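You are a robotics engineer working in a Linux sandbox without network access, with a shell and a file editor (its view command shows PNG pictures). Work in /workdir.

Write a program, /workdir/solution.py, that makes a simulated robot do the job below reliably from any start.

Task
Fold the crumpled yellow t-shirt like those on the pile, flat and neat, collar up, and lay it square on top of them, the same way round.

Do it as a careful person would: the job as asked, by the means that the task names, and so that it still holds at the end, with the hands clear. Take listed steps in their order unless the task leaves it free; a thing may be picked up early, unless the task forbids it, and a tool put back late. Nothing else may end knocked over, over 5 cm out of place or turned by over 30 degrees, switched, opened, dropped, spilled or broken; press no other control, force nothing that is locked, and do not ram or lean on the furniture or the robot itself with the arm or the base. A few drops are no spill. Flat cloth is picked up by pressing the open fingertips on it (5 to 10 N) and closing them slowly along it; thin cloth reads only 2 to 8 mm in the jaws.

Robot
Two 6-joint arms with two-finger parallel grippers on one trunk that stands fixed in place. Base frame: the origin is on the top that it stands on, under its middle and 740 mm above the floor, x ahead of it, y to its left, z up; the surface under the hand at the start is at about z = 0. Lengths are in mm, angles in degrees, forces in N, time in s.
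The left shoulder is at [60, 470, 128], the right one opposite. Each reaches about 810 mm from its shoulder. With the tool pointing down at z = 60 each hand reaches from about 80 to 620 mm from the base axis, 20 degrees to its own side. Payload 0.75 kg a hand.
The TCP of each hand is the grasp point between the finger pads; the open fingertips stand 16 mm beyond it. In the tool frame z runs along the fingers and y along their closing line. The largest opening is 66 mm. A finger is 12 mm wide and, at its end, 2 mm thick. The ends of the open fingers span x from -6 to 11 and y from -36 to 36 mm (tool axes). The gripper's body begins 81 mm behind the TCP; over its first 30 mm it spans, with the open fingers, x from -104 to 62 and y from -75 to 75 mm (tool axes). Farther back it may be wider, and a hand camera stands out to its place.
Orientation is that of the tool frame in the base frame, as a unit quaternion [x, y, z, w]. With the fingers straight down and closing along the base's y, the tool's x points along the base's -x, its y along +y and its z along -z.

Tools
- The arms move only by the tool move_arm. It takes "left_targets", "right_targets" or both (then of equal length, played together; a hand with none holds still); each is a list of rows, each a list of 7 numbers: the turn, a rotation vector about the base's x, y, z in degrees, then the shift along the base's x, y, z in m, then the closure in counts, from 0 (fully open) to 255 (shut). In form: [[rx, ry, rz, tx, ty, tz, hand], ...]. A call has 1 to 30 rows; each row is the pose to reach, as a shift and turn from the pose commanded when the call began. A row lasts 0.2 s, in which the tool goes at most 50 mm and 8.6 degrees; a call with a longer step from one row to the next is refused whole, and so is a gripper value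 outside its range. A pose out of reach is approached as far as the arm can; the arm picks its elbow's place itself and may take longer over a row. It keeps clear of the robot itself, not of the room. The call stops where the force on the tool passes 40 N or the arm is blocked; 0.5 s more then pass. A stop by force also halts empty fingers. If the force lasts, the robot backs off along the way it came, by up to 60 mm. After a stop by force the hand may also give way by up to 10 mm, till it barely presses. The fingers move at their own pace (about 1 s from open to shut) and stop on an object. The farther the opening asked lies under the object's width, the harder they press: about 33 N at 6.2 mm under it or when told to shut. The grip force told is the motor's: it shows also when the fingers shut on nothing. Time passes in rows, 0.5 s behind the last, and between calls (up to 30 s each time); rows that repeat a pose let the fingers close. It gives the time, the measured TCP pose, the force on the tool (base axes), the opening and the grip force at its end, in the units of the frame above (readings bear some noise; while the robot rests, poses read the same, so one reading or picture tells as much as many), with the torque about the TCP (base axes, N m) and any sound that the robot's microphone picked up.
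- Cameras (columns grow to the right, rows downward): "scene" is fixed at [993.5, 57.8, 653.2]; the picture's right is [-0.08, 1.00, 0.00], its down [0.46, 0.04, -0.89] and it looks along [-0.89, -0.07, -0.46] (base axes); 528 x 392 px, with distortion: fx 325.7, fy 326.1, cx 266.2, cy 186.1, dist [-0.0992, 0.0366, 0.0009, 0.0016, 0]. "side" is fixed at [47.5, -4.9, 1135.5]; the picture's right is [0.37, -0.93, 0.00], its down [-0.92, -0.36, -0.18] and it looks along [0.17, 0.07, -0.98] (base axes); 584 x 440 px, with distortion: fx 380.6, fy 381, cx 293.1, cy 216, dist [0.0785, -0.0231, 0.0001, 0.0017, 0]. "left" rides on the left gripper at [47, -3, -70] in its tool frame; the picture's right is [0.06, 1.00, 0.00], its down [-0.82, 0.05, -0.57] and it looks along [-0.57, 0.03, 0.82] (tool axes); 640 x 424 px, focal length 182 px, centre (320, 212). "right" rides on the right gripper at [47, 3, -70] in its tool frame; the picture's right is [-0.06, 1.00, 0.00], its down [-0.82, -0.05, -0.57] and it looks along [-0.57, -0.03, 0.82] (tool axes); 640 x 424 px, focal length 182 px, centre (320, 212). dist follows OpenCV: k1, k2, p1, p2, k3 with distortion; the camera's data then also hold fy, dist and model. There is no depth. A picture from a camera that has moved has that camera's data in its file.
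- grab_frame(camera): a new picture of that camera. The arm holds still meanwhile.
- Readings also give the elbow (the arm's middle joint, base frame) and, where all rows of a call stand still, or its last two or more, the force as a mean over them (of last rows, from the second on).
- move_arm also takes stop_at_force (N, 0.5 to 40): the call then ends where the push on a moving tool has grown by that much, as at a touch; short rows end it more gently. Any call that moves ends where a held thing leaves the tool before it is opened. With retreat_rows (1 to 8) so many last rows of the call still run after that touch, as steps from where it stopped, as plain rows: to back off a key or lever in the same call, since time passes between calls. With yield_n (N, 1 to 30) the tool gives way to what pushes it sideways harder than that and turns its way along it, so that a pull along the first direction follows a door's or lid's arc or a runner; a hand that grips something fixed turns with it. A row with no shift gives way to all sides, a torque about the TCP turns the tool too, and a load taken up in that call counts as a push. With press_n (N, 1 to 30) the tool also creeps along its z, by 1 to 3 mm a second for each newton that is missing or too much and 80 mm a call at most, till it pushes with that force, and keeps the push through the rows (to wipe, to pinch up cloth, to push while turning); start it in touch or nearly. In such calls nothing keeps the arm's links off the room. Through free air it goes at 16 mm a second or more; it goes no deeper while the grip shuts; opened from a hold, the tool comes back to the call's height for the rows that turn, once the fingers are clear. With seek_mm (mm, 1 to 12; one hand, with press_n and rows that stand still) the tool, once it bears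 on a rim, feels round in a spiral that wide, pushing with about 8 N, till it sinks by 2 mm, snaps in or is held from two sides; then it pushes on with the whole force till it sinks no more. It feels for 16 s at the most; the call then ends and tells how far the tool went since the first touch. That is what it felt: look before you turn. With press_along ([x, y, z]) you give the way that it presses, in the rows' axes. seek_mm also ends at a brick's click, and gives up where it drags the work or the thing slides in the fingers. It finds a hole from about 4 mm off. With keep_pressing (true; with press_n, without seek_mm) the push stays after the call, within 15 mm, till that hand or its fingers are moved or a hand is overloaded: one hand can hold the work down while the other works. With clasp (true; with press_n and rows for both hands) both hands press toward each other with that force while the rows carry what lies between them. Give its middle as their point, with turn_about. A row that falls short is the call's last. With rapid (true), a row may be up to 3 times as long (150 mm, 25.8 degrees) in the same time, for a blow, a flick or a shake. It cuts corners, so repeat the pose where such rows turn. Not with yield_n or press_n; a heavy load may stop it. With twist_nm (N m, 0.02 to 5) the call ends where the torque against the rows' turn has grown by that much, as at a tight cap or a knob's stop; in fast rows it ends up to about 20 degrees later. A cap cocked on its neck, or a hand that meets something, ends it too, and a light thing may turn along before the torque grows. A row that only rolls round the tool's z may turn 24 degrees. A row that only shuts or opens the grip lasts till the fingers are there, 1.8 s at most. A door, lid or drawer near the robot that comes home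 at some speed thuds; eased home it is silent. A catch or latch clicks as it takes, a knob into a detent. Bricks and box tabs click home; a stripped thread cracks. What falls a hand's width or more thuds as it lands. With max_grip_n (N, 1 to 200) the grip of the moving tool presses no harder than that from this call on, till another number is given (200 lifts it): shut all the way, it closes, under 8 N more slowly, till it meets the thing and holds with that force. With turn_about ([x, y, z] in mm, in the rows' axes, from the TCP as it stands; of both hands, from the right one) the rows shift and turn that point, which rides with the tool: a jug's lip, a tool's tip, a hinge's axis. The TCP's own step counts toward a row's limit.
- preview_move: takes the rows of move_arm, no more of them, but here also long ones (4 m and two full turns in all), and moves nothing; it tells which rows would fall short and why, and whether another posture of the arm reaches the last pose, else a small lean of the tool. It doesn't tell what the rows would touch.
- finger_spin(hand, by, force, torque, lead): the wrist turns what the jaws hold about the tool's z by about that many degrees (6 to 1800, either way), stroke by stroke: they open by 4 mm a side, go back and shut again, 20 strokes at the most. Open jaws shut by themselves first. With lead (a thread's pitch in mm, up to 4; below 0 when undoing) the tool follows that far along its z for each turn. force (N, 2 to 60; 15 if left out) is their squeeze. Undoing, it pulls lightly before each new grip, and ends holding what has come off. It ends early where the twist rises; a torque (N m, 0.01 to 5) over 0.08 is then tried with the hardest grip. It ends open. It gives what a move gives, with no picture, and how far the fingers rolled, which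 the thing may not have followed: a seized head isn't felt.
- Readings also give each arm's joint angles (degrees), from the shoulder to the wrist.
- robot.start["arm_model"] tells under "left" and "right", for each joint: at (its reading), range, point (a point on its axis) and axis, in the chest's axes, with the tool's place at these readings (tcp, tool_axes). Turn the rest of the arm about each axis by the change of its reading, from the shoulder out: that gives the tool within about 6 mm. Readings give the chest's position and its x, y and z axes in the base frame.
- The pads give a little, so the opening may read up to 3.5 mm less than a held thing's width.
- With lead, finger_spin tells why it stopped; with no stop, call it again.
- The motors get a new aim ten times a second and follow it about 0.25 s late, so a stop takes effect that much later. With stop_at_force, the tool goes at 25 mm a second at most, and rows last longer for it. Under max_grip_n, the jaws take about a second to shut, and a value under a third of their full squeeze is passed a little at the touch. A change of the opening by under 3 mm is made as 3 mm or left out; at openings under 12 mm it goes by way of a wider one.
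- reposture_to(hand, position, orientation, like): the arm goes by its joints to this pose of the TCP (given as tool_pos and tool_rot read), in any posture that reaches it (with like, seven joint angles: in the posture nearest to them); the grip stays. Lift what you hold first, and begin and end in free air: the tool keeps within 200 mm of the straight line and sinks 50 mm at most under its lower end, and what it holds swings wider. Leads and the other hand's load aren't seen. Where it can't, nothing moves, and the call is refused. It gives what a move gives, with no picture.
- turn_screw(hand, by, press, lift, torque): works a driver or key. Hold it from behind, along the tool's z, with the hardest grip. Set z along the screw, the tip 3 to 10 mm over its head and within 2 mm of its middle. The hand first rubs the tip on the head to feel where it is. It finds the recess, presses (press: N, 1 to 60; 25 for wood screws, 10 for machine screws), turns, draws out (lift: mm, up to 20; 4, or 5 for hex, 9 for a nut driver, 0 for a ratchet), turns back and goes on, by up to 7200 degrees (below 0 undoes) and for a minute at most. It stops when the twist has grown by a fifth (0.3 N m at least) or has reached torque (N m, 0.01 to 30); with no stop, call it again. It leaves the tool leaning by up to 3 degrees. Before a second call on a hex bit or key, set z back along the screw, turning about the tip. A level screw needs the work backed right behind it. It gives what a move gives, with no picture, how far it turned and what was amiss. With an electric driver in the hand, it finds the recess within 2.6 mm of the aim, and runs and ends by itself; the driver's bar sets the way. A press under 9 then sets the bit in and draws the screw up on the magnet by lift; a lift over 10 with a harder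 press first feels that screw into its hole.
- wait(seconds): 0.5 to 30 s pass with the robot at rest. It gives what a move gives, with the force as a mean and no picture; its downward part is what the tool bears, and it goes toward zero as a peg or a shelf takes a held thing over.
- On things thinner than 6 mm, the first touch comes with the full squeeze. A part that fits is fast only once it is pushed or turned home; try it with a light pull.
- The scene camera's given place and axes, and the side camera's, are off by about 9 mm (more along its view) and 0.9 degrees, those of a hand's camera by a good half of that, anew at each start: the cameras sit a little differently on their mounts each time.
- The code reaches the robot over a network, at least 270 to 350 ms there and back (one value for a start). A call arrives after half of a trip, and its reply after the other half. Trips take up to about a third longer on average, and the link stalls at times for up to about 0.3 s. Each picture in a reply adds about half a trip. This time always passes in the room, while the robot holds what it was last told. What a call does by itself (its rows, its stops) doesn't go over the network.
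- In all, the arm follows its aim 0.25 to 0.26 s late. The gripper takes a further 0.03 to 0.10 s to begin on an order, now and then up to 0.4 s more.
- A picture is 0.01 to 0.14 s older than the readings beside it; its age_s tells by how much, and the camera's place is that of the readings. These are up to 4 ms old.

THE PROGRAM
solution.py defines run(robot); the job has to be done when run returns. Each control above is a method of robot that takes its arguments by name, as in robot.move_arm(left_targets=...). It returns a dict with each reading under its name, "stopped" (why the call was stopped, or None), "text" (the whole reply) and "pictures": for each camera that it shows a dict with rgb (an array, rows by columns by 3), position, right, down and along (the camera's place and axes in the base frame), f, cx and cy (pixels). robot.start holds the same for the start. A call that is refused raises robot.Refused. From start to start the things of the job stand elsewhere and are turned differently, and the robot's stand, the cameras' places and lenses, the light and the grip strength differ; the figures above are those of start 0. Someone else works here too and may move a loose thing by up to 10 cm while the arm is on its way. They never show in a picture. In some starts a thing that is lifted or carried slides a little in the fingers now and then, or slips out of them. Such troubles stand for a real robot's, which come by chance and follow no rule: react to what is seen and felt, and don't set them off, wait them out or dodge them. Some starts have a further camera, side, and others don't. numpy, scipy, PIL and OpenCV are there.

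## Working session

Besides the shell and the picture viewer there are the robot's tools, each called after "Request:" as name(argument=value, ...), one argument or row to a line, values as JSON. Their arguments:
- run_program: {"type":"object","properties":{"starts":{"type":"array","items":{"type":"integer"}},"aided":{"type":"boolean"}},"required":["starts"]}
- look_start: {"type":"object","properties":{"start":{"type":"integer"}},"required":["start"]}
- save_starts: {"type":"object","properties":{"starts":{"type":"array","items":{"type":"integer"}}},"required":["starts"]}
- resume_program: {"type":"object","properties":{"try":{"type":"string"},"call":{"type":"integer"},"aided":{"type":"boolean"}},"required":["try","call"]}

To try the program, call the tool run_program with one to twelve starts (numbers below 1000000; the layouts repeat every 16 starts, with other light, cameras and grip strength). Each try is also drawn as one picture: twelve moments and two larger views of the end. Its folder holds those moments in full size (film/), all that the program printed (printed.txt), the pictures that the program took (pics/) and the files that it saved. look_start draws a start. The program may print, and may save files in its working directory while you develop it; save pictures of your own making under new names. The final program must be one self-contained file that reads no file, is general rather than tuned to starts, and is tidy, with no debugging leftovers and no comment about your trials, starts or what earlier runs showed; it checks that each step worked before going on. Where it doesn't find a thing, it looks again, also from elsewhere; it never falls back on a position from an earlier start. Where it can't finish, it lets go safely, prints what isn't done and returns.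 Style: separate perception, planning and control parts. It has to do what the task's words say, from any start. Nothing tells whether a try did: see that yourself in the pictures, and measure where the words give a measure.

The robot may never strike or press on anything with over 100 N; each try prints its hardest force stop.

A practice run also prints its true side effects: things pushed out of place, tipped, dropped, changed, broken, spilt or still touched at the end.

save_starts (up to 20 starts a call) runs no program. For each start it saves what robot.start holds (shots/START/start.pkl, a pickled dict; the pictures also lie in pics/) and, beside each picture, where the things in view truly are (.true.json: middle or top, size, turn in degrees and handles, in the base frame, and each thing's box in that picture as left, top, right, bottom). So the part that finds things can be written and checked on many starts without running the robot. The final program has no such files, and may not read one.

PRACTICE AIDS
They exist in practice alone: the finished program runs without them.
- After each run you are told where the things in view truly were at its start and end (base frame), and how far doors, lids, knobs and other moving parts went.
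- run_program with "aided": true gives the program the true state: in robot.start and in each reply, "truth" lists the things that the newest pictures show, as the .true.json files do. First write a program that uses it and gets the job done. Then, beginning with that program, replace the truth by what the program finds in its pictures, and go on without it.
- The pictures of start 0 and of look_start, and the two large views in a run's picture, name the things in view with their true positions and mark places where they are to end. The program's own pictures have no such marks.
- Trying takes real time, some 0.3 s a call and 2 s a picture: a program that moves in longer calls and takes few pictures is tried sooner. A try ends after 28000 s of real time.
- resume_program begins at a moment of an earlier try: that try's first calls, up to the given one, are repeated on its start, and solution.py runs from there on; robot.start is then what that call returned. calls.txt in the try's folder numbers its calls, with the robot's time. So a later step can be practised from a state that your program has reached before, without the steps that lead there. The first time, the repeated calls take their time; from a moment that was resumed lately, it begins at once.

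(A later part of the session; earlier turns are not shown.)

View /workdir/view/c.png

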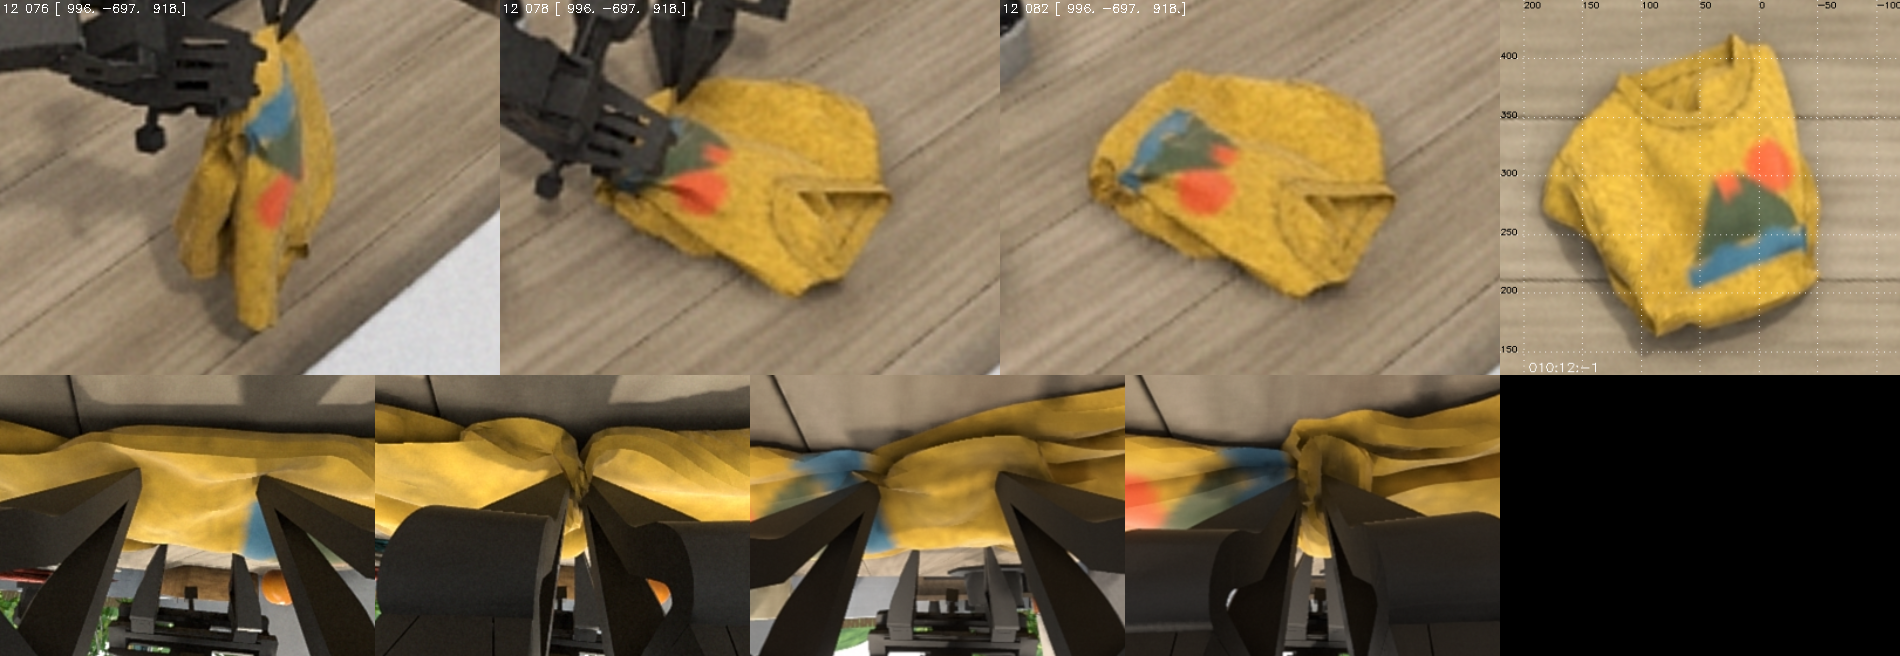

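```bash
cd /workdir; ls; ls src dev runs | head -120; wc -l src/* dev/*.py
```

```text
dev
mock
pics
runs
shots
solution.py
src
start0
view
dev:
__pycache__
build.py
cloth.py
col.py
ctl.py
data.py
exp.py
exp1.py
exp2.py
exp3.py
exp4.py
geo.py
jit.py
lib.py
mock.py
mont.py
oct.py
old
sc.py
seq.py
sheet.py
stages.py
tab.py
tcal.py
tmask.py
tshape.py
wrap.py
zoom.py

runs:
004_start1
005_start12
005_start14
005_start3
005_start7
006_start0
006_start1
006_start10
006_start11
006_start2
006_start3
006_start4
006_start5
006_start6
006_start7
006_start8
006_start9
007_start0
007_start1
007_start10
007_start11
007_start2
007_start3
007_start4
007_start5
007_start6
007_start7
007_start8
007_start9
008_start0
008_start1
008_start10
008_start11
008_start2
008_start3
008_start4
008_start5
008_start6
008_start7
008_start8
008_start9
009_start10
009_start11
009_start12
009_start13
009_start14
009_start15
009_start4
009_start5
009_start6
009_start7
009_start8
009_start9
010_start12

src:
a_head.py
b_see.py
b_shape.py
c_arm.py
e_ctl.py
    34 src/a_head.py
   205 src/b_see.py
   108 src/b_shape.py
   105 src/c_arm.py
   120 src/e_ctl.py
     3 dev/build.py
   228 dev/cloth.py
    14 dev/col.py
    69 dev/ctl.py
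    11 dev/data.py
    59 dev/exp.py
   181 dev/exp1.py
   146 dev/exp2.py
   120 dev/exp3.py
    23 dev/exp4.py
    23 dev/geo.py
    99 dev/jit.py
   572 dev/lib.py
   149 dev/mock.py
    15 dev/mont.py
     8 dev/oct.py
    10 dev/sc.py
    11 dev/seq.py
    13 dev/sheet.py
    14 dev/stages.py
    11 dev/tab.py
    18 dev/tcal.py
    15 dev/tmask.py
    18 dev/tshape.py
    36 dev/wrap.py
    16 dev/zoom.py
  2454 total
```

```bash
cd /workdir; cat src/a_head.py src/b_see.py
```

```text
from itertools import permutations, zip_longest

import cv2
import numpy as np
from scipy import ndimage
from scipy.optimize import least_squares
from scipy.spatial.distance import cdist
from scipy.spatial.transform import Rotation

# Lengths are in mm and angles in degrees, in the robot's base frame.
LEFT, RIGHT = "left", "right"
HANDS = (LEFT, RIGHT)


class Setback(Exception):
    """A step did not go as planned; the job has to look again."""


def unit(degrees):
    return np.array([np.cos(np.radians(degrees)), np.sin(np.radians(degrees))])


def heading(vector):
    return float(np.degrees(np.arctan2(vector[1], vector[0])))


def wrap(degrees, period=360):
    return (degrees + period / 2) % period - period / 2


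def length(vectors):
    return np.linalg.norm(vectors, axis=-1)




# ======================================================================================
# Perception: the table as seen from above
# ======================================================================================

CELL = 2.0
GRID_ORIGIN, GRID_SHAPE = np.array([-100.0, -620.0]), (380, 650)
GRID = GRID_ORIGIN + CELL * np.stack(np.indices(GRID_SHAPE), axis=-1)
BASE_PLATES, PLATE_RADIUS = np.array([[60.0, 470], [60.0, -470]]), 103.0


def disc(radius):
    cells = int(round(radius / CELL))
    return (np.hypot(*np.ogrid[-cells:cells + 1, -cells:cells + 1]) <= cells + 0.3).astype(np.uint8)


def grown(mask, radius):
    return cv2.dilate(mask.astype(np.uint8), disc(radius)) > 0


def shrunk(mask, radius):
    return cv2.erode(mask.astype(np.uint8), disc(radius)) > 0


def largest(mask):
    labels, count = ndimage.label(mask)
    return labels == 1 + np.argmax(np.bincount(labels.ravel(), minlength=2)[1:])


def filled(polygon):
    """Mask of the cells inside a polygon."""
    mask = np.zeros(GRID_SHAPE, np.uint8)
    cells = (np.asarray(polygon)[:, :2] - GRID_ORIGIN) / CELL
    cv2.fillPoly(mask, [np.round(16 * cells[:, ::-1]).astype(np.int32)], 1, shift=4)
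    return mask > 0


def hull(points):
    return cv2.convexHull(np.asarray(points, np.float32))[:, 0].astype(float)


def sample(image, points):
    """Values of a top view at points of the table."""
    cells = (np.asarray(points)[..., :2] - GRID_ORIGIN) / CELL
    return ndimage.map_coordinates(image, np.moveaxis(cells, -1, 0), output=float, order=1, mode="nearest")


def outline(mask):
    """Evenly spaced points round a mask, counter-clockwise."""
    contours, _ = cv2.findContours(mask.astype(np.uint8), cv2.RETR_EXTERNAL, cv2.CHAIN_APPROX_NONE)
    points = GRID_ORIGIN + CELL * max(contours, key=len)[:, 0, ::-1]
    return resampled(ndimage.gaussian_filter1d(points, 1.0, axis=0, mode="wrap"), CELL)


def resampled(polygon, spacing):
    closed = np.r_[polygon, polygon[:1]]
    along = np.r_[0, np.cumsum(length(np.diff(closed, axis=0)))]
    places = np.arange(0, along[-1], spacing)
    return np.c_[np.interp(places, along, closed[:, 0]), np.interp(places, along, closed[:, 1])]


class Camera:
    """A fixed camera, with a correction (turn, shift) of its stated mounting."""

    def __init__(self, picture):
        self.data = picture
        self.correction = np.zeros(6)

    def position(self):
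        return np.asarray(self.data["position"]) + self.correction[3:]

    def project(self, points, correction=None):
        data = self.data
        correction = self.correction if correction is None else correction
        axes = Rotation.from_rotvec(correction[:3], degrees=True).apply([data["right"], data["down"], data["along"]])
        seen = (points - np.asarray(data["position"]) - correction[3:]) @ axes.T
        x, y = np.moveaxis(seen[..., :2] / np.maximum(seen[..., 2:], 1.0), -1, 0)
        k1, k2, p1, p2, k3 = data.get("dist", np.zeros(5))
        r2 = np.minimum(x * x + y * y, 1.5)
        gain = 1 + r2 * (k1 + r2 * (k2 + r2 * k3))
        return np.stack([data["cx"] + data["f"] * (x * gain + 2 * p1 * x * y + p2 * (r2 + 2 * x * x)),
                         data["cy"] + data.get("fy", data["f"]) * (y * gain + p1 * (r2 + 2 * y * y) + 2 * p2 * x * y)],
                        axis=-1)

    def top_view(self, rgb, height):
        """The picture laid out on a level plane; black where the camera does not look."""
        pixels = self.project(np.dstack([GRID, np.full(GRID_SHAPE, height)])).astype(np.float32)
        return cv2.remap(rgb, pixels[..., 0], pixels[..., 1], cv2.INTER_LINEAR).astype(np.float32)

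    def calibrate(self, rgb):
        """Corrects the mounting until the arms' octagonal base plates appear where they are."""
        for reach, step in ((40, 2.0), (5, 0.5)):
            brightness = self.top_view(rgb, 4.0).mean(axis=2)
            shifts = [plate_shift(brightness, centre, reach, step) for centre in BASE_PLATES]
            marks = np.array([[*centre + (50, -50 * np.sign(centre[1])), 4.0] for centre in BASE_PLATES])
            found = [index for index, shift in enumerate(shifts) if shift is not None]
            if not found:
                return
            pixels = self.project(np.array([marks[index] + (*shifts[index], 0) for index in found]))
            self.correction = least_squares(
                lambda trial: np.r_[3 * (self.project(marks[found], trial) - pixels).ravel(),
                                    trial / (0.55, 0.55, 0.55, 5, 5, 9)], self.correction).x


def plate_shift(brightness, centre, reach, step):
    """How far from its place a dark base plate appears, or None if too little of it shows."""
    sides = np.array([unit(-np.sign(centre[1]) * angle) for angle in (0, 45, 90, 135)])
    normals = np.repeat(sides, 12, axis=0)
    offsets = np.tile(np.linspace(-33, 33, 12), len(sides))[:, None]
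    edge = centre + PLATE_RADIUS * normals + offsets * (normals[:, ::-1] * (1, -1))
    span = np.arange(-reach, reach + step, step)
    shifts = np.stack(np.meshgrid(span, span), axis=-1).reshape(-1, 1, 2)
    outer, inner = (sample(brightness, edge + shifts + gap * normals) for gap in (2.5, -2.5))
    contrast = np.clip((outer - inner) / (outer + inner + 1), -0.1, 0.6) * (inner > 12)
    best = np.argmax(contrast.sum(axis=1))
    clear_sides = (contrast[best].reshape(len(sides), -1) > 0.1).sum(axis=1) >= 4
    return shifts[best, 0] if clear_sides.sum() >= 2 else None


class TopView:
    """Colours of a top view, measured against the table's so that the light does not matter."""

    def __init__(self, camera, rgb, height):
        self.rgb = camera.top_view(rgb, height)
        self.seen = shrunk(self.rgb.sum(axis=2) > 0, 4)
        logs = np.log(cv2.GaussianBlur(self.rgb, (0, 0), 0.7) + 4)
        features = np.dstack([logs[..., 0] - logs[..., 1], logs[..., 2] - logs[..., 1], logs[..., 1]])
        table = self.seen & filled([(180, -140), (610, -140), (610, 520), (180, 520)])
        table &= features[..., 1] > np.percentile(features[table][:, 1], 75) - 0.3
        red, blue, light = np.moveaxis(features - np.median(features[table], axis=0), -1, 0)
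        self.light = light
        self.wood = self.seen & (np.abs(red) < 0.08) & (np.abs(blue) < 0.13)
        seed = self.seen & (blue < -0.5) & (red < -0.26 * blue) & (red > -0.15)
        self.yellow = self.seen & grown(shrunk(seed, 2), 6) & (blue < -0.33) & (red < 0.06 - 0.3 * blue)
        self.red = self.seen & (red > 0.3) & (red > -0.7 * blue)
        self.blue = self.seen & (red < -0.22) & (blue > 0.05) & (light > -0.5)
        self.green = self.seen & (red < -0.08) & (blue < 0.02) & (light < -0.25)
        self.dark = self.seen & (light < -0.4) & (blue > 0.0) & (red < 0.1) & ~self.blue

    def creased(self):
        """Where the yellow cloth shows the shading of folds and wrinkles."""
        cloth = shrunk(self.yellow, 8).astype(np.float32)
        fine, coarse = (cv2.GaussianBlur(self.light * cloth, (0, 0), blur) / (cv2.GaussianBlur(cloth, (0, 0), blur) + 1e-3)
                        for blur in (1.2, 7))
        return grown((np.abs(fine - coarse) > 0.07) & (cloth > 0), 6)

    def shirt(self):
        """Mask of the yellow shirt with its print, or None."""
        yellow = self.yellow & largest(grown(self.yellow, 10))
        if yellow.sum() * CELL ** 2 < 3000:
            return None
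        printed = grown(shrunk(self.red | self.blue | self.green, 2), 10) & filled(hull(GRID[yellow]))
        return largest(ndimage.binary_fill_holes(shrunk(grown(yellow | printed, 2), 2)))


class Corner:
    """A tip of the cloth's outline: its place, the way into the cloth, and its blunt share of a disc."""

    def __init__(self, place, inward, share=0.25):
        self.place, self.inward, self.share = np.asarray(place, float), inward, share

    def inset(self, depth):
        return self.place + depth * unit(self.inward)


def corner_at(mask, place, radius=32):
    near = GRID[mask]
    near = near[length(near - place) < radius]
    return Corner(place, heading(near.mean(axis=0) - place), len(near) * CELL ** 2 / (np.pi * radius ** 2))


def find_corners(mask, bluntest=0.41):
    """The outline's tips, sharpest first."""
    kernel = disc(32).astype(np.float32)
    border = outline(mask)
    share = sample(cv2.filter2D(mask.astype(np.float32), -1, kernel / kernel.sum()), border)
    tips = np.nonzero((share == ndimage.minimum_filter1d(share, 31, mode="wrap")) & (share < bluntest))[0]
    return [corner_at(mask, border[index]) for index in tips[np.argsort(share[tips])]]


class Room:
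    """What the hands must keep off: the wall behind the table and the things that stand on it."""

    WALL_HEIGHT, THING_HEIGHT = 240.0, 100.0

    def __init__(self, view=None, pile=None):
        self.obstacles = []
        if view is None:
            return
        table = filled(hull(GRID[largest(shrunk(view.wood & (view.light > -0.7), 6))]))
        shades = np.median(view.light[:, table.any(axis=0)], axis=1)
        self.wall = GRID[np.argmin(np.gradient(shades) * (GRID[:, 0, 0] > GRID[table][:, 0].max() - 50)), 0, 0]
        things = table & ~view.wood & ~view.dark & ~grown(view.shirt(), 14) & ~grown(pile.mask, 24)
        things = grown(shrunk(things & (GRID[..., 0] > PLATE_RADIUS + BASE_PLATES[0, 0]), 16), 16)
        for mask, height in ((GRID[..., 0] > self.wall, self.WALL_HEIGHT), (things, self.THING_HEIGHT)):
            if mask.any():
                self.obstacles.append((CELL * ndimage.distance_transform_edt(~mask), height))

    def distance(self, points):
        """How far points are from the nearest obstacle."""
        nearest = np.full(points.shape[:-1], np.inf)
        for aside, height in self.obstacles:
            nearest = np.minimum(nearest, np.hypot(sample(aside, points), np.maximum(points[..., 2] - height, 0)))
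        return nearest
```

```bash
cd /workdir; cat src/b_shape.py src/c_arm.py
```

```text
# ======================================================================================
# Perception: shirts
# ======================================================================================

# The shirt's pattern as (u, v): u across from its middle line, v along from its hem.
HALF_WIDTH, SHIRT_LENGTH = 156.0, 424.0
SLEEVE_TIP = np.array([242.0, 318])
BODY = np.array([(156, 0), (157, 243), (160, 368), (50, 424), (0, 414)], float)
SLEEVE = np.array([(157, 243), (195, 244), (242, 318), (160, 368)], float)


class Frame:
    """A shirt's place on the table: v runs along the heading axis, u to the left of it."""

    def __init__(self, origin, axis):
        self.origin, self.axis = np.asarray(origin, float), axis
        self.basis = np.array([unit(axis + 90), unit(axis)])

    def at(self, u, v):
        return self.origin + np.stack(np.broadcast_arrays(u, v), axis=-1) @ self.basis

    def local(self, points):
        return (points - self.origin) @ self.basis.T

    def side(self, hand):
        """Sign of u on a hand's side."""
        return np.sign(self.basis[0, 1]) * (1 if hand == LEFT else -1)


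def extent(local, axis, where, band=4.0):
    """Least and greatest coordinate along an axis, of the points near a place on the other axis."""
    cut = local[np.abs(local[:, 1 - axis] - where) <= band, axis]
    if len(cut) < 6:
        raise Setback("the shirt is not where it was laid")
    return np.percentile(cut, [0.5, 99.5]) + (-1, 1)


def is_hem(view, mask, first, second):
    """Whether the edge between two points is straight and has a row of stitches along it."""
    half = length(first - second) / 2
    frame = Frame((first + second) / 2, heading(first - second) - 90)
    across, depths = np.linspace(30 - half, half - 30, 40), np.arange(-30.0, 70)
    across = across[sample(grown(view.dark, 8).astype(np.float32), frame.at(across, 5)) < 0.5]
    cloth = sample(mask.astype(np.float32), frame.at(across[:, None], depths)) > 0.5
    if len(across) < 20 or cloth[:, 50:].mean() < 0.95 or cloth[:, :10].mean() > 0.05:
        return False
    edge = depths[np.argmax(cloth, axis=1)]
    smooth = np.polyval(np.polyfit(across, edge, 2), across)
    shades = np.median(sample(view.light, frame.at(across[:, None], smooth[:, None] + np.arange(4, 31))), axis=0)
    stitches = max(min(shades[:index - 2].max(), shades[index + 5:].max()) - shades[index] for index in range(5, 13))
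    return np.percentile(np.abs(edge - smooth), 95) < 3.5 and stitches > 0.02


def find_hem(view, mask):
    """The hem's two corners, the left one first as seen from the hem toward the collar; or None."""
    pairs = [(first, second) for first, second in permutations(find_corners(mask, 0.42), 2)
             if 278 < length(first.place - second.place) < 335 and is_hem(view, mask, first.place, second.place)]
    return min(pairs, key=lambda pair: pair[0].share + pair[1].share, default=None)


def squared(frame, mask, stretch):
    """The frame set along the middle of the cloth's sides over a stretch of v, and on its near end."""
    for _ in range(2):
        local = frame.local(GRID[mask])
        places = np.linspace(*stretch, 12)
        slope, offset = np.polyfit(places, [extent(local, 0, v).mean() for v in places], 1)
        frame = Frame(frame.at(offset, 0), frame.axis + np.degrees(np.arctan(slope)))
    local = frame.local(GRID[mask])
    return Frame(frame.at(0, np.median([extent(local, 1, u)[0] for u in range(-60, 61, 15)])), frame.axis)


class Rectangle:
    """The box round a folded shirt that lies roughly along a heading; its frame is in its middle."""

    def __init__(self, mask, axis):
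        self.mask, points = mask, GRID[mask]
        frame = Frame(points.mean(axis=0), axis)
        reach = 0.3 * np.ptp(frame.local(points)[:, 1])
        frame = squared(frame, mask, (-reach, reach))
        low, high = np.percentile(frame.local(points), [0.3, 99.7], axis=0)
        self.frame = Frame(frame.at(*(low + high) / 2), frame.axis)
        self.size = high - low + CELL
        self.fill = len(points) * CELL ** 2 / np.prod(self.size)


def collar_heading(view, mask):
    """Heading from the print's blue band toward the collar, or None if the band does not show."""
    band = largest(shrunk(view.blue & mask, 2))
    if band.sum() * CELL ** 2 < 600:
        return None
    points = GRID[band]
    across = np.linalg.eigh(np.cov(points.T))[1][:, 0]
    mountain = view.green & mask & grown(band, 40)
    return heading(across * np.sign(across @ (GRID[mountain if mountain.any() else mask].mean(0) - points.mean(0))))


def find_pile(view):
    """The box round the pile's top shirt, its axis pointing to the collar; or None."""
    red = largest(shrunk(view.red, 4))
    if red.sum() * CELL ** 2 < 15000:
        return None
    top = grown(ndimage.binary_fill_holes(red | filled(hull(GRID[red]))), 4)
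    axis = collar_heading(view, top)
    return None if axis is None else Rectangle(top, axis)


# ======================================================================================
# Planning: how the arms can stand
# ======================================================================================
# A hand's state is (x, y, z, yaw, lean x, lean y, opening): the place of its fingertips, the
# heading across which they close, and how far and which way they are swung out of the vertical.

PLACE, YAW, LEAN, OPENING = slice(0, 3), 3, slice(4, 6), 6
SHOULDER = {LEFT: np.array([60.0, 470, 128]), RIGHT: np.array([60.0, -470, 128])}
UPPER_ARM, FOREARM, WRIST_TO_TCP, WRIST_REACH = 306.0, 300.0, 200.0, 586.0
TIP, OPEN, POST_RADIUS = 16.0, 66.0, 18.0
# Balls (x, y, z, radius) that cover a gripper, in its tool frame.
HAND_BALLS = np.array([[0, 0, -12, 22], [0, 0, -55, 36], [0, 42, -100, 38], [0, -42, -100, 38],
                       [-68, 0, -95, 40], [30, 0, -95, 36], [0, 0, -150, 42], [0, 0, -200, 45.0]])
BALL_RADII = np.r_[HAND_BALLS[:, 3], [38.0] * 6]
MARGIN = 20.0
LEAN_CHANGES = np.array([(x, y) for x in range(-90, 91, 5) for y in range(-90, 91, 5) if np.hypot(x, y) <= 90])


def bearing(hand, point):
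    """Heading from a hand's shoulder to a point."""
    return heading(np.asarray(point)[:2] - SHOULDER[hand][:2])


def tip_offset(axes, opening):
    """From the TCP to the middle of the fingertips, at the height of their lowest edge."""
    offset = TIP * axes[..., 2] + 2.5 * axes[..., 0]
    offset[..., 2] -= 8.5 * np.abs(axes[..., 2, 0]) + opening / 2 * np.abs(axes[..., 2, 1])
    return offset


class Stances:
    """Poses of one arm for a number of hand states."""

    def __init__(self, hand, states):
        self.states = states = np.atleast_2d(states)
        swing = Rotation.from_rotvec(np.c_[states[:, 5], -states[:, 4], np.zeros(len(states))], degrees=True)
        self.rotation = swing * Rotation.from_euler("ZY", np.c_[states[:, YAW], [180] * len(states)], degrees=True)
        axes = self.rotation.as_matrix()
        fingers = axes[..., 2]
        self.tcp = states[:, PLACE] - tip_offset(axes, states[:, OPENING])
        wrist = self.tcp - WRIST_TO_TCP * fingers - SHOULDER[hand]
        span, out = length(wrist), length(wrist[:, :2])
        stoop = np.arctan2(out, wrist[:, 2]) - np.arccos(
            np.clip((UPPER_ARM ** 2 + span ** 2 - FOREARM ** 2) / (2 * UPPER_ARM * span), -1, 1))
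        ahead = wrist[:, :2] / out[:, None]
        elbow = UPPER_ARM * np.c_[ahead * np.sin(stoop)[:, None], np.cos(stoop)]
        forearm = (wrist - elbow) / FOREARM
        under = np.c_[ahead * forearm[:, 2:], -(ahead * forearm[:, :2]).sum(1)]
        self.reachable = ((span <= WRIST_REACH) & (out > 90) & (stoop < np.radians(78))
                          & ((fingers * forearm).sum(1) > np.cos(np.radians(118))) & ((fingers * under).sum(1) > 0.08))
        gripper = self.tcp[:, None] + np.einsum("nij,bj->nbi", axes, HAND_BALLS[:, :3])
        self.balls = np.concatenate([gripper, SHOULDER[hand] + np.linspace(elbow, wrist, 6, False, axis=1)], axis=1)

    def clear(self, room):
        """Which of them keep off the table, the camera post and the room."""
        return (((length(self.balls[..., :2]) - BALL_RADII).min(1) > POST_RADIUS + MARGIN)
                & ((room.distance(self.balls) - BALL_RADII).min(1) > MARGIN)
                & ((self.balls[:, 1:, 2] - BALL_RADII[1:]).min(1) > 6))


def gaps(first, second):
    """Least gap between two arms, for each pairing of their sets of balls."""
    distances = cdist(first.reshape(-1, 3), second.reshape(-1, 3)).reshape(*first.shape[:2], *second.shape[:2])
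    return (distances - BALL_RADII[:, None, None] - BALL_RADII).min(axis=(1, 3))


def cheapest(offers, resting, room):
    """Of the offered {hand: (states, costs)}, the cheapest that the arms can take together."""
    balls = {hand: Stances(hand, state).balls for hand, state in resting.items()}
    costs, states = {hand: np.zeros(1) for hand in resting}, {}
    for hand, (offered, cost) in offers.items():
        stances = Stances(hand, offered)
        good = np.nonzero(stances.reachable & stances.clear(room))[0]
        if not len(good):
            raise Setback(f"the {hand} hand cannot reach {np.round(offered[0, PLACE])}")
        good = good[np.argsort(cost[good])]
        balls[hand], costs[hand], states[hand] = stances.balls[good], cost[good], offered[good]
    for count in (1, 40, 200):
        total = costs[LEFT][:count, None] + costs[RIGHT][:count]
        total[gaps(balls[LEFT][:count], balls[RIGHT][:count]) < MARGIN] = np.inf
        if np.isfinite(total.min()):
            best = dict(zip(HANDS, np.unravel_index(np.argmin(total), total.shape)))
            return {hand: states[hand][best[hand]] for hand in offers}
    raise Setback("the hands would get in each other's way")


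def leaning(wanted, before, resting, room):
    """The wanted states, leaned as far as reach and clearance demand."""
    offers = {}
    for hand, state in wanted.items():
        states = np.tile(state, (len(LEAN_CHANGES), 1))
        states[:, LEAN] += LEAN_CHANGES
        offers[hand] = states, length(LEAN_CHANGES) ** 2 + 3 * length(states[:, LEAN] - before[hand][LEAN])
    return cheapest(offers, resting, room)


def pinch_offers(hand, point, closing, opening, strictness=1.0):
    """States in which both fingertips touch down at a point, closing near a heading, with their costs."""
    yaws, tilts = np.meshgrid(bearing(hand, point) + np.arange(-120, 121, 6), np.arange(-28, 45, 4))
    yaws, tilts = yaws.ravel(), tilts.ravel()
    states = np.c_[np.tile(point, (len(yaws), 1)), yaws, tilts[:, None] * unit(yaws).T, [opening] * len(yaws)]
    return states, (strictness * wrap(yaws + 90 - closing, 180) ** 2 + tilts ** 2
                    + 0.12 * (yaws - bearing(hand, point)) ** 2)
```

```bash
cd /workdir; cat src/e_ctl.py; cat dev/build.py
```

```text
# ======================================================================================
# Control
# ======================================================================================

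ROW_SHIFT, ROW_TURN, MAX_ROWS = 49.0, 8.4, 30
PARK = {LEFT: (300, 540, 220), RIGHT: (300, -540, 220)}


class Goal:
    """A waypoint of one hand's fingertips; what is left out stays as it is."""

    def __init__(self, place=(None,) * 3, yaw=None, lean=(None,) * 2, opening=None, rows=1):
        self.values = [*place, yaw, *lean, opening]
        self.rows = rows

    def after(self, state):
        return np.array([old if new is None else new for old, new in zip(state, self.values)], float)


class Hands:
    """Moves the two hands along fingertip paths and keeps track of what they were told."""

    def __init__(self, robot):
        self.robot = robot
        self.reply = robot.start
        self.room = Room()
        self.wanted, self.state = {}, {}
        for hand in HANDS:
            shut = self.reply[f"{hand}_finger_force"] > 5
            self.adopt_reading(hand, 0.0 if shut else min(OPEN, self.width(hand)))

    def width(self, hand):
        return self.reply[f"{hand}_gripper_width"]

    def holds(self, hand):
        return self.state[hand][OPENING] == 0 and self.width(hand) > 0.7

    def place(self, hand):
        """Where the fingertips were told to be."""
        return self.state[hand][PLACE].copy()

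    def lag(self, hand):
        """How far the hand stands off its command."""
        return np.array(self.reply[f"{hand}_tool_pos"]) - Stances(hand, self.state[hand]).tcp[0]

    def adopt_reading(self, hand, opening):
        position, rotation = np.array(self.reply[f"{hand}_tool_pos"]), Rotation.from_quat(self.reply[f"{hand}_tool_rot"])
        axes = rotation.as_matrix()
        lean = heading([-axes[2, 2], length(axes[:2, 2])]) * unit(heading(axes[:, 2]))
        closing = Rotation.from_rotvec([-lean[1], lean[0], 0], degrees=True).apply(axes[:, 1])
        ahead = bearing(hand, position)
        yaw = ahead + wrap(heading(closing) - 90 - ahead)
        self.wanted[hand] = self.state[hand] = np.r_[position + tip_offset(axes, opening), yaw, lean, opening]

    def move(self, paths, pace=1.0):
        """Plays {hand: [Goal, ...]} together; raises Setback if a hand is stopped or falls short."""
        rows, wanted = self.plan(paths, pace)
        for first in range(0, len(rows), MAX_ROWS):
            self.play(rows[first:first + MAX_ROWS], rapid=pace > 1)
        self.wanted.update(wanted)

    def plan(self, paths, pace):
        """Rows of {hand: state}, and the states wanted at the end."""
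        resting = {hand: self.state[hand] for hand in HANDS if hand not in paths}
        wanted, now = ({hand: states[hand] for hand in paths} for states in (self.wanted, self.state))
        rows = []
        for goals in zip_longest(*paths.values(), fillvalue=Goal()):
            ends = {hand: goal.after(wanted[hand]) for hand, goal in zip(paths, goals)}
            parts = 1 + int(max(length(ends[hand][PLACE] - wanted[hand][PLACE]) for hand in paths) / 60)
            route = [now]
            for share in np.arange(1, parts + 1) / parts:
                between = {hand: wanted[hand] + share * (ends[hand] - wanted[hand]) for hand in paths}
                route.append(leaning(between, route[-1], resting, self.room))
            rows += rows_along(route, pace, max(goal.rows for goal in goals))
            wanted, now = ends, route[-1]
        return rows, wanted

    def play(self, rows, rapid):
        arguments = {"rapid": True} if rapid else {}
        for hand in rows[0]:
            start, stances = Stances(hand, self.state[hand]), Stances(hand, [row[hand] for row in rows])
            arguments[f"{hand}_targets"] = np.c_[
                (stances.rotation * start.rotation[0].inv()).as_rotvec(degrees=True), (stances.tcp - start.tcp) / 1000,
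                np.clip(255 * (1 - stances.states[:, OPENING] / OPEN), 0, 255)].tolist()
        try:
            self.reply = self.robot.move_arm(**arguments)
        except self.robot.Refused as refusal:
            raise Setback(f"a move was refused: {refusal}")
        self.state.update(rows[-1])
        self.wanted.update(rows[-1])
        astray = [hand for hand in rows[0] if length(self.lag(hand)) > 45]
        if self.reply["stopped"] or astray:
            for hand in rows[0]:
                self.adopt_reading(hand, self.state[hand][OPENING])
            raise Setback(self.reply["stopped"] or f"the {astray[0]} hand fell short")

    def park(self, hands=HANDS):
        """Raises the hands, opens them and takes them out of the cameras' way."""
        paths = {}
        for hand in hands:
            place = self.place(hand)
            place[:2] += 0.15 * (PARK[hand][:2] - place[:2])
            paths[hand] = [Goal((*place[:2], max(place[2], 150))), Goal(PARK[hand], 0, (0, 0), OPEN)]
        self.move(paths, pace=1.8)


def rows_along(route, pace, least):
    """Evenly timed rows along a route of {hand: state}, none longer than the pace allows."""
    states = {hand: np.array([stop[hand] for stop in route]) for hand in route[0]}
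    effort = np.zeros(len(route) - 1)
    for hand in states:
        stances = Stances(hand, states[hand])
        turns = np.degrees((stances.rotation[1:] * stances.rotation[:-1].inv()).magnitude())
        effort = np.max([effort, length(np.diff(stances.tcp, axis=0)) / ROW_SHIFT, turns / ROW_TURN], axis=0)
    effort = np.r_[0, np.cumsum(effort / pace + 1e-6)]
    count = max(least, int(np.ceil(1.02 * effort[-1])))
    return [{hand: np.array([np.interp(done, effort, column) for column in states[hand].T]) for hand in states}
            for done in np.linspace(0, effort[-1], count + 1)[1:]]


import glob, sys
out = sys.argv[1] if len(sys.argv) > 1 else '/workdir/dev/lib.py'
open(out, 'w').write(''.join(open(f).read() for f in sorted(glob.glob('/workdir/src/[a-z]_*.py'))))
```

```bash
cd /workdir; cat dev/exp3.py; cat dev/exp4.py
```

```text
import sys; sys.path.insert(0, '/workdir/dev')
from lib import *
from wrap import *
V = START % 16
LEANIN = 25*(V % 2); OVER = (2, 12)[V//2 % 2]; TW = (30, 22)[V//4 % 2]
INSET = (14, 28)[(V+V//2) % 2]; HW = (32, 44)[(V//2+V//4) % 2]; ONTABLE = V % 4 == 3
F = 88.; BED = Frame((128, 24), 22); TMAX = 70

class Job:
    def __init__(s, robot):
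        s.robot = robot; s.hands = Hands(robot); s.camera = None
    def look(s, name, z=4.0):
        p = s.robot.grab_frame(camera='side')['pictures']['side']; s.rgb = p['rgb']
        first = s.camera is None
        if first: s.camera = Camera(p); s.camera.calibrate(p['rgb'])
        s.view = TopView(s.camera, p['rgb'], z); s.mask = s.view.shirt(); s.corners = find_corners(s.mask); s.P = GRID[s.mask]
        if first: s.pile = find_pile(TopView(s.camera, s.rgb, 60.)); s.hands.room = Room(s.view, s.pile)
        draw(s.robot, s.view.rgb, name, [], [c.place for c in s.corners]); log('LOOK', name, 'area', s.mask.sum()*4//100)
    def snap(s, *cams):
        for h in cams: s.robot.grab_frame(camera=h)
    def pinch(s, spec, width=40, strict=1.0, floor=0, rise=30):
        H = s.hands
        G = cheapest({h: pinch_offers(h, np.r_[p, floor+25], a, width, strict) for h, (p, a) in spec.items()}, {h: H.state[h] for h in HANDS if h not in spec}, H.room)
        H.move({h: [Goal((*H.place(h)[:2], max(H.place(h)[2], floor+85))), Goal((*g[:2], floor+85), g[YAW], g[LEAN], width), Goal((*g[:2], floor+22), rows=2)] for h, g in G.items()}, pace=2)
        aim = {h: g[:2]-np.clip(H.lag(h)[:2], -8, 8)*0.8 for h, g in G.items()}
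        H.move({h: [Goal((*p, floor-1.5), rows=2), Goal(), Goal(opening=0), Goal((*p, floor+rise))] for h, p in aim.items()})
        for h, (p, a) in spec.items(): log('PINCH', h, p, 'dev', round(wrap(G[h][YAW]+90-a, 180)), 'lean', G[h][LEAN], 'width', width, 'held', H.width(h), 'at', H.place(h)+H.lag(h))
        if not all(H.holds(h) for h in spec): raise Setback('empty')
    def release(s, hands=HANDS, width=36):
        s.hands.move({h: [Goal(opening=width), Goal(s.hands.place(h)+(0, 0, 55))] for h in hands})
    def hang_and_lay(s, corner):
        H = s.hands; s.pinch({LEFT: (corner.inset(8), corner.inward+90)}, width=30)
        p = H.place(LEFT)[:2]; top = np.array([370, -10, 570])
        H.move({LEFT: [Goal((*(0.6*p+0.4*top[:2]), 280), bearing(LEFT, p), (0, 0)), Goal(top, bearing(LEFT, top))]}, pace=1.6)
        H.move({LEFT: [Goal((370, -20, 530)), Goal((350, 250, 290), -45), Goal((335, 450, 80), -45), Goal((330, 500, 25))]}, pace=1.2)
        if not H.holds(LEFT): raise Setback('lost')
    def drape(s, span, fr, drop, travel, yaws=None, land=14):
        H = s.hands; at = lambda h, v, z, d=span: (*fr.at(fr.side(h)*d/2, v), z)
        mid = (H.place(LEFT)+H.place(RIGHT))[:2]/2; now = heading(H.place(LEFT)-H.place(RIGHT))-90; turn = wrap(fr.axis-now, 180)
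        up = Frame((mid+fr.at(0, travel))/2, fr.axis-turn/2)
        yaws = yaws or {h: 0.8*bearing(h, at(h, travel/2, 0)) for h in HANDS}
        H.move({h: [Goal((*up.at(up.side(h)*(span-16)/2, 0), 0.68*(drop+40)), (yaws[h]+H.wanted[h][YAW])/2, (0, 0)), Goal(at(h, travel, drop+40), yaws[h])] for h in HANDS}, pace=1.4)
        log('  stretch', round(span), 'lag', H.lag(LEFT), H.lag(RIGHT), 'lean', H.state[LEFT][LEAN], H.state[RIGHT][LEAN])
        if not all(H.holds(h) for h in HANDS): raise Setback('lost')
        H.move({h: [Goal(at(h, travel, drop+10)), Goal(at(h, 0.8*travel, 0.9*drop)), Goal(at(h, 0.12*travel, 60)), Goal(at(h, 0, land))] for h in HANDS})
        if not all(H.holds(h) for h in HANDS): raise Setback('lost')
    def sep(s): return length(s.hands.place(LEFT)[:2]-s.hands.place(RIGHT)[:2])
    def unfold(s):
        H = s.hands; state = 'heap'; s.look('heap'); swaps = 0; SHOW = Frame((495, 130), 180)
        for step in range(9):
            if s.robot.t > TMAX: return False
            try:
                hem = find_hem(s.view, s.mask) if state != 'line' else None
                if hem:
                    a, b = sorted(hem, key=lambda c: -c.place[1]); log('ACT hem'); ax = heading(a.place-b.place)
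                    held = [h for h in HANDS if H.state[h][OPENING] == 0]
                    if held: s.release(held)
                    s.pinch({LEFT: (a.inset(14), ax), RIGHT: (b.inset(14), ax)}, width=34, strict=0.2)
                    turn = wrap(BED.axis+90-ax); s.frame = BED
                    s.drape(s.sep()-10, Frame(BED.at(0, 10), BED.axis), 410, 355, {h: H.wanted[h][YAW]+turn for h in HANDS}, 8); s.release(); H.park(); s.look('hem')
                    return True
                if state == 'line':
                    hold = H.place(LEFT)[:2]; far = max(s.corners, key=lambda c: length(c.place-hold)); L = length(far.place-hold); log('  line length', L.round())
                    if L > 400:
                        log('ACT both'); s.pinch({RIGHT: (far.inset(12), far.inward+90)}, width=34)
                        s.drape(s.sep()+6, SHOW, 330, 305); state = 'draped'; swaps = 0; s.look('draped')
                    else:
                        log('ACT rehang'); s.release([LEFT]); s.hang_and_lay(far); s.look('line')
                elif state == 'draped' and swaps < 2:
                    A, B = H.place(LEFT)[:2], H.place(RIGHT)[:2]
                    cands = [(length(c.place-(B if h == LEFT else A)), h, c) for c in s.corners for h in HANDS if SHOW.local(c.place)[1] > 130]
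                    if not cands: raise Setback('no apex')
                    d, h, c = max(cands, key=lambda t: t[0]); log('ACT apex', h, d.round(), c.place)
                    s.release([h]); s.pinch({h: (c.inset(12), c.inward+90)}, width=34, strict=0.4)
                    s.drape(s.sep()+4, SHOW, 330, 305); swaps += 1; s.look('apex')
                else:
                    if state == 'draped': s.release(); H.park([RIGHT])
                    c = min(s.corners, key=lambda c: c.share+0.0012*length(c.place-SHOULDER[LEFT][:2])); log('ACT hang', c.place, round(c.share, 2))
                    s.hang_and_lay(c); state = 'line'; s.look('line')
            except Setback as e:
                log('SETBACK', e)
                for h in HANDS:
                    if H.place(h)[2] > 150 and H.holds(h): H.move({h: [Goal((350, 200 if h == LEFT else -50, H.place(h)[2])), Goal((350, 300 if h == LEFT else -50, 120), bearing(h, (350, 100)))]}, pace=1.5)
                s.release(); H.park(); state = 'heap'; s.look('setback')
        return False
    def tuck(s, side, u):
        H = s.hands; fr = s.frame; uv = fr.local(s.P); lo, hi = extent(uv, 1, side*u); inward = -side*fr.basis[0]
        log('ACT tuck', side, round(u), lo, hi)
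        spec = {LEFT: fr.at(side*u, hi-18), RIGHT: fr.at(side*u, lo+16)}
        s.pinch({h: (p, fr.axis+90) for h, p in spec.items()}, width=TW, strict=2, rise=10)
        l0 = {h: H.wanted[h][LEAN] for h in HANDS}; at = lambda h, d, z: (*(spec[h]+d*inward), z)
        H.move({h: [Goal(at(h, 25, 55)), Goal(at(h, 100, 125)), Goal(at(h, 185, 165))] for h in HANDS}); s.snap('scene')
        H.move({h: [Goal(at(h, 190, 118)), Goal(at(h, 135, 108)), Goal(at(h, 95, 44), lean=l0[h]+LEANIN*inward/2), Goal(at(h, 36, 38), lean=l0[h]+LEANIN*inward), Goal(at(h, -OVER, 8))] for h in HANDS})
        log('  laid', *[(fr.local((H.place(h)+H.lag(h))[:2]), H.lag(h), H.state[h][LEAN], H.width(h)) for h in HANDS]); s.snap(LEFT, RIGHT)
        s.release(width=26); H.park()
    def fold(s):
        H = s.hands; s.frame = fr = squared(s.frame, s.mask, (50, 200)); uv = fr.local(s.P)
        log('FLAT', fr.origin, round(fr.axis), 'W', extent(uv, 0, 100), 'L', uv[:, 1].max().round(), 'u', uv[:, 0].min().round(), uv[:, 0].max().round(), 'print', collar_heading(s.view, s.mask))
        s.tuck(-1, F); s.look('right', 6); uv = fr.local(s.P)
        vs = np.linspace(50, 340, 8); es = [extent(uv, 0, v)[0] for v in vs]; k = np.polyfit(vs, es, 1); log('EDGE', np.array(es), np.array([extent(uv, 0, v)[1] for v in vs]))
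        s.frame = fr = Frame(fr.at(k[1]+F+2, 0), fr.axis+np.degrees(np.arctan(k[0])))
        s.tuck(1, F); s.look('strip', 8); s.snap('scene')
        s.frame = fr = squared(fr, s.mask, (40, 370)); uv = fr.local(s.P); L = np.percentile(uv[:, 1], 99.8)
        log('STRIP', fr.origin, round(fr.axis), [extent(uv, 0, v) for v in (25, 100, 200, 300, 370)], L.round())
        vc = L-220; e = extent(uv, 0, vc); us = {RIGHT: e[0]+INSET, LEFT: e[1]-INSET}; log('ACT half', vc.round(), e)
        s.pinch({h: (fr.at(us[h], vc), fr.axis) for h in HANDS}, width=HW, strict=2, floor=0, rise=15); s.snap(LEFT, RIGHT)
        pf, top = (Frame((300, 60), fr.axis), 0) if ONTABLE else (s.pile.frame, 62); turn = wrap(pf.axis-fr.axis); yaws = {h: H.wanted[h][YAW]+turn for h in HANDS}
        at = lambda f, h, v, z: (*f.at(us[h], v), z)
        H.move({h: [Goal(at(fr, h, vc, 240)), Goal(at(pf, h, 160, top+240), yaws[h])] for h in HANDS}); s.snap('scene')
        H.move({h: [Goal(at(pf, h, 150, top+195)), Goal(at(pf, h, 85, top+180)), Goal(at(pf, h, -92, top+40)), Goal(at(pf, h, -110, top+14))] for h in HANDS})
        log('  laid', *[(pf.local((H.place(h)+H.lag(h))[:2]), H.lag(h), H.state[h][LEAN], H.width(h)) for h in HANDS]); s.snap('scene', LEFT, RIGHT)
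        s.release(width=30); H.park(); s.look('pile', top+13); s.snap('scene')
        box = Rectangle(s.mask, pf.axis); log('RESULT', pf.local(box.frame.origin), round(box.frame.axis-pf.axis), box.size, round(box.fill, 2))
def run(robot):
    job = Job(Logged(robot)); log('VARIANT leanin', LEANIN, 'over', OVER, 'tw', TW, 'inset', INSET, 'hw', HW, 'ontable', ONTABLE)
    try:
        job.hands.park()
        if os.environ.get('FLAT'): job.frame = BED; job.look('flat'); job.fold()
        elif job.unfold(): job.fold()
    except Setback as e: log('END', e); job.look('end')
import sys; sys.path.insert(0, '/workdir/dev')
from exp3 import *
def run(robot):
    s = Job(Logged(robot)); H = s.hands; s.look('strip', 8)
    fr = squared(BED, s.mask, (40, 370)); uv = fr.local(s.P); L = np.percentile(uv[:, 1], 99.8)
    vc = L-220; e = extent(uv, 0, vc); us = {RIGHT: e[0]+30, LEFT: e[1]-30}; width = 54
    spec = {h: (fr.at(us[h], vc), fr.axis) for h in HANDS}
    G = cheapest({h: pinch_offers(h, np.r_[p, 25], a, width, 2) for h, (p, a) in spec.items()}, {}, H.room)
    H.move({h: [Goal((*g[:2], 85), g[YAW], g[LEAN], width), Goal((*g[:2], 22), rows=2)] for h, g in G.items()}, pace=2)
    def tell(n): log(n, *[(H.lag(h), H.reply[h+'_wrist_force'], H.width(h)) for h in HANDS])
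    tell('hover'); H.move({h: [Goal((*g[:2], 2), rows=2), Goal(), Goal()] for h, g in G.items()}); tell('z2')
    c = 255*(1-width/66); still = lambda c: [0, 0, 0, 0, 0, 0, c]
    H.reply = s.robot.move_arm(left_targets=[still(c)]*4, right_targets=[still(c)]*4, press_n=7, press_along=[0, 0, -1]); tell('pressed'); log(H.reply['text']); s.snap(LEFT, RIGHT)
    rows = [still(k) for k in np.linspace(c, 255, 9)[1:]]+[still(255)]
    H.reply = s.robot.move_arm(left_targets=rows, right_targets=rows, press_n=7, press_along=[0, 0, -1]); tell('shut'); log(H.reply['text'])
    for h in HANDS: H.state[h][OPENING] = H.wanted[h][OPENING] = 0
    s.snap(LEFT, RIGHT)
    at = lambda f, h, v, z: (*f.at(us[h], v), z)
    H.move({h: [Goal(at(fr, h, vc, 60))] for h in HANDS}); tell('up'); log(H.reply['text'])
    pf = Frame((300, 60), fr.axis); top = 0
    H.move({h: [Goal(at(fr, h, vc, 240)), Goal(at(pf, h, 160, top+240))] for h in HANDS}); s.snap('scene'); tell('hang')
    H.move({h: [Goal(at(pf, h, 150, top+195)), Goal(at(pf, h, 85, top+180)), Goal(at(pf, h, -92, top+40)), Goal(at(pf, h, -110, top+14))] for h in HANDS}); s.snap('scene')
    s.release(width=30); H.park(); s.look('pile', top+13); s.snap('scene')
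```

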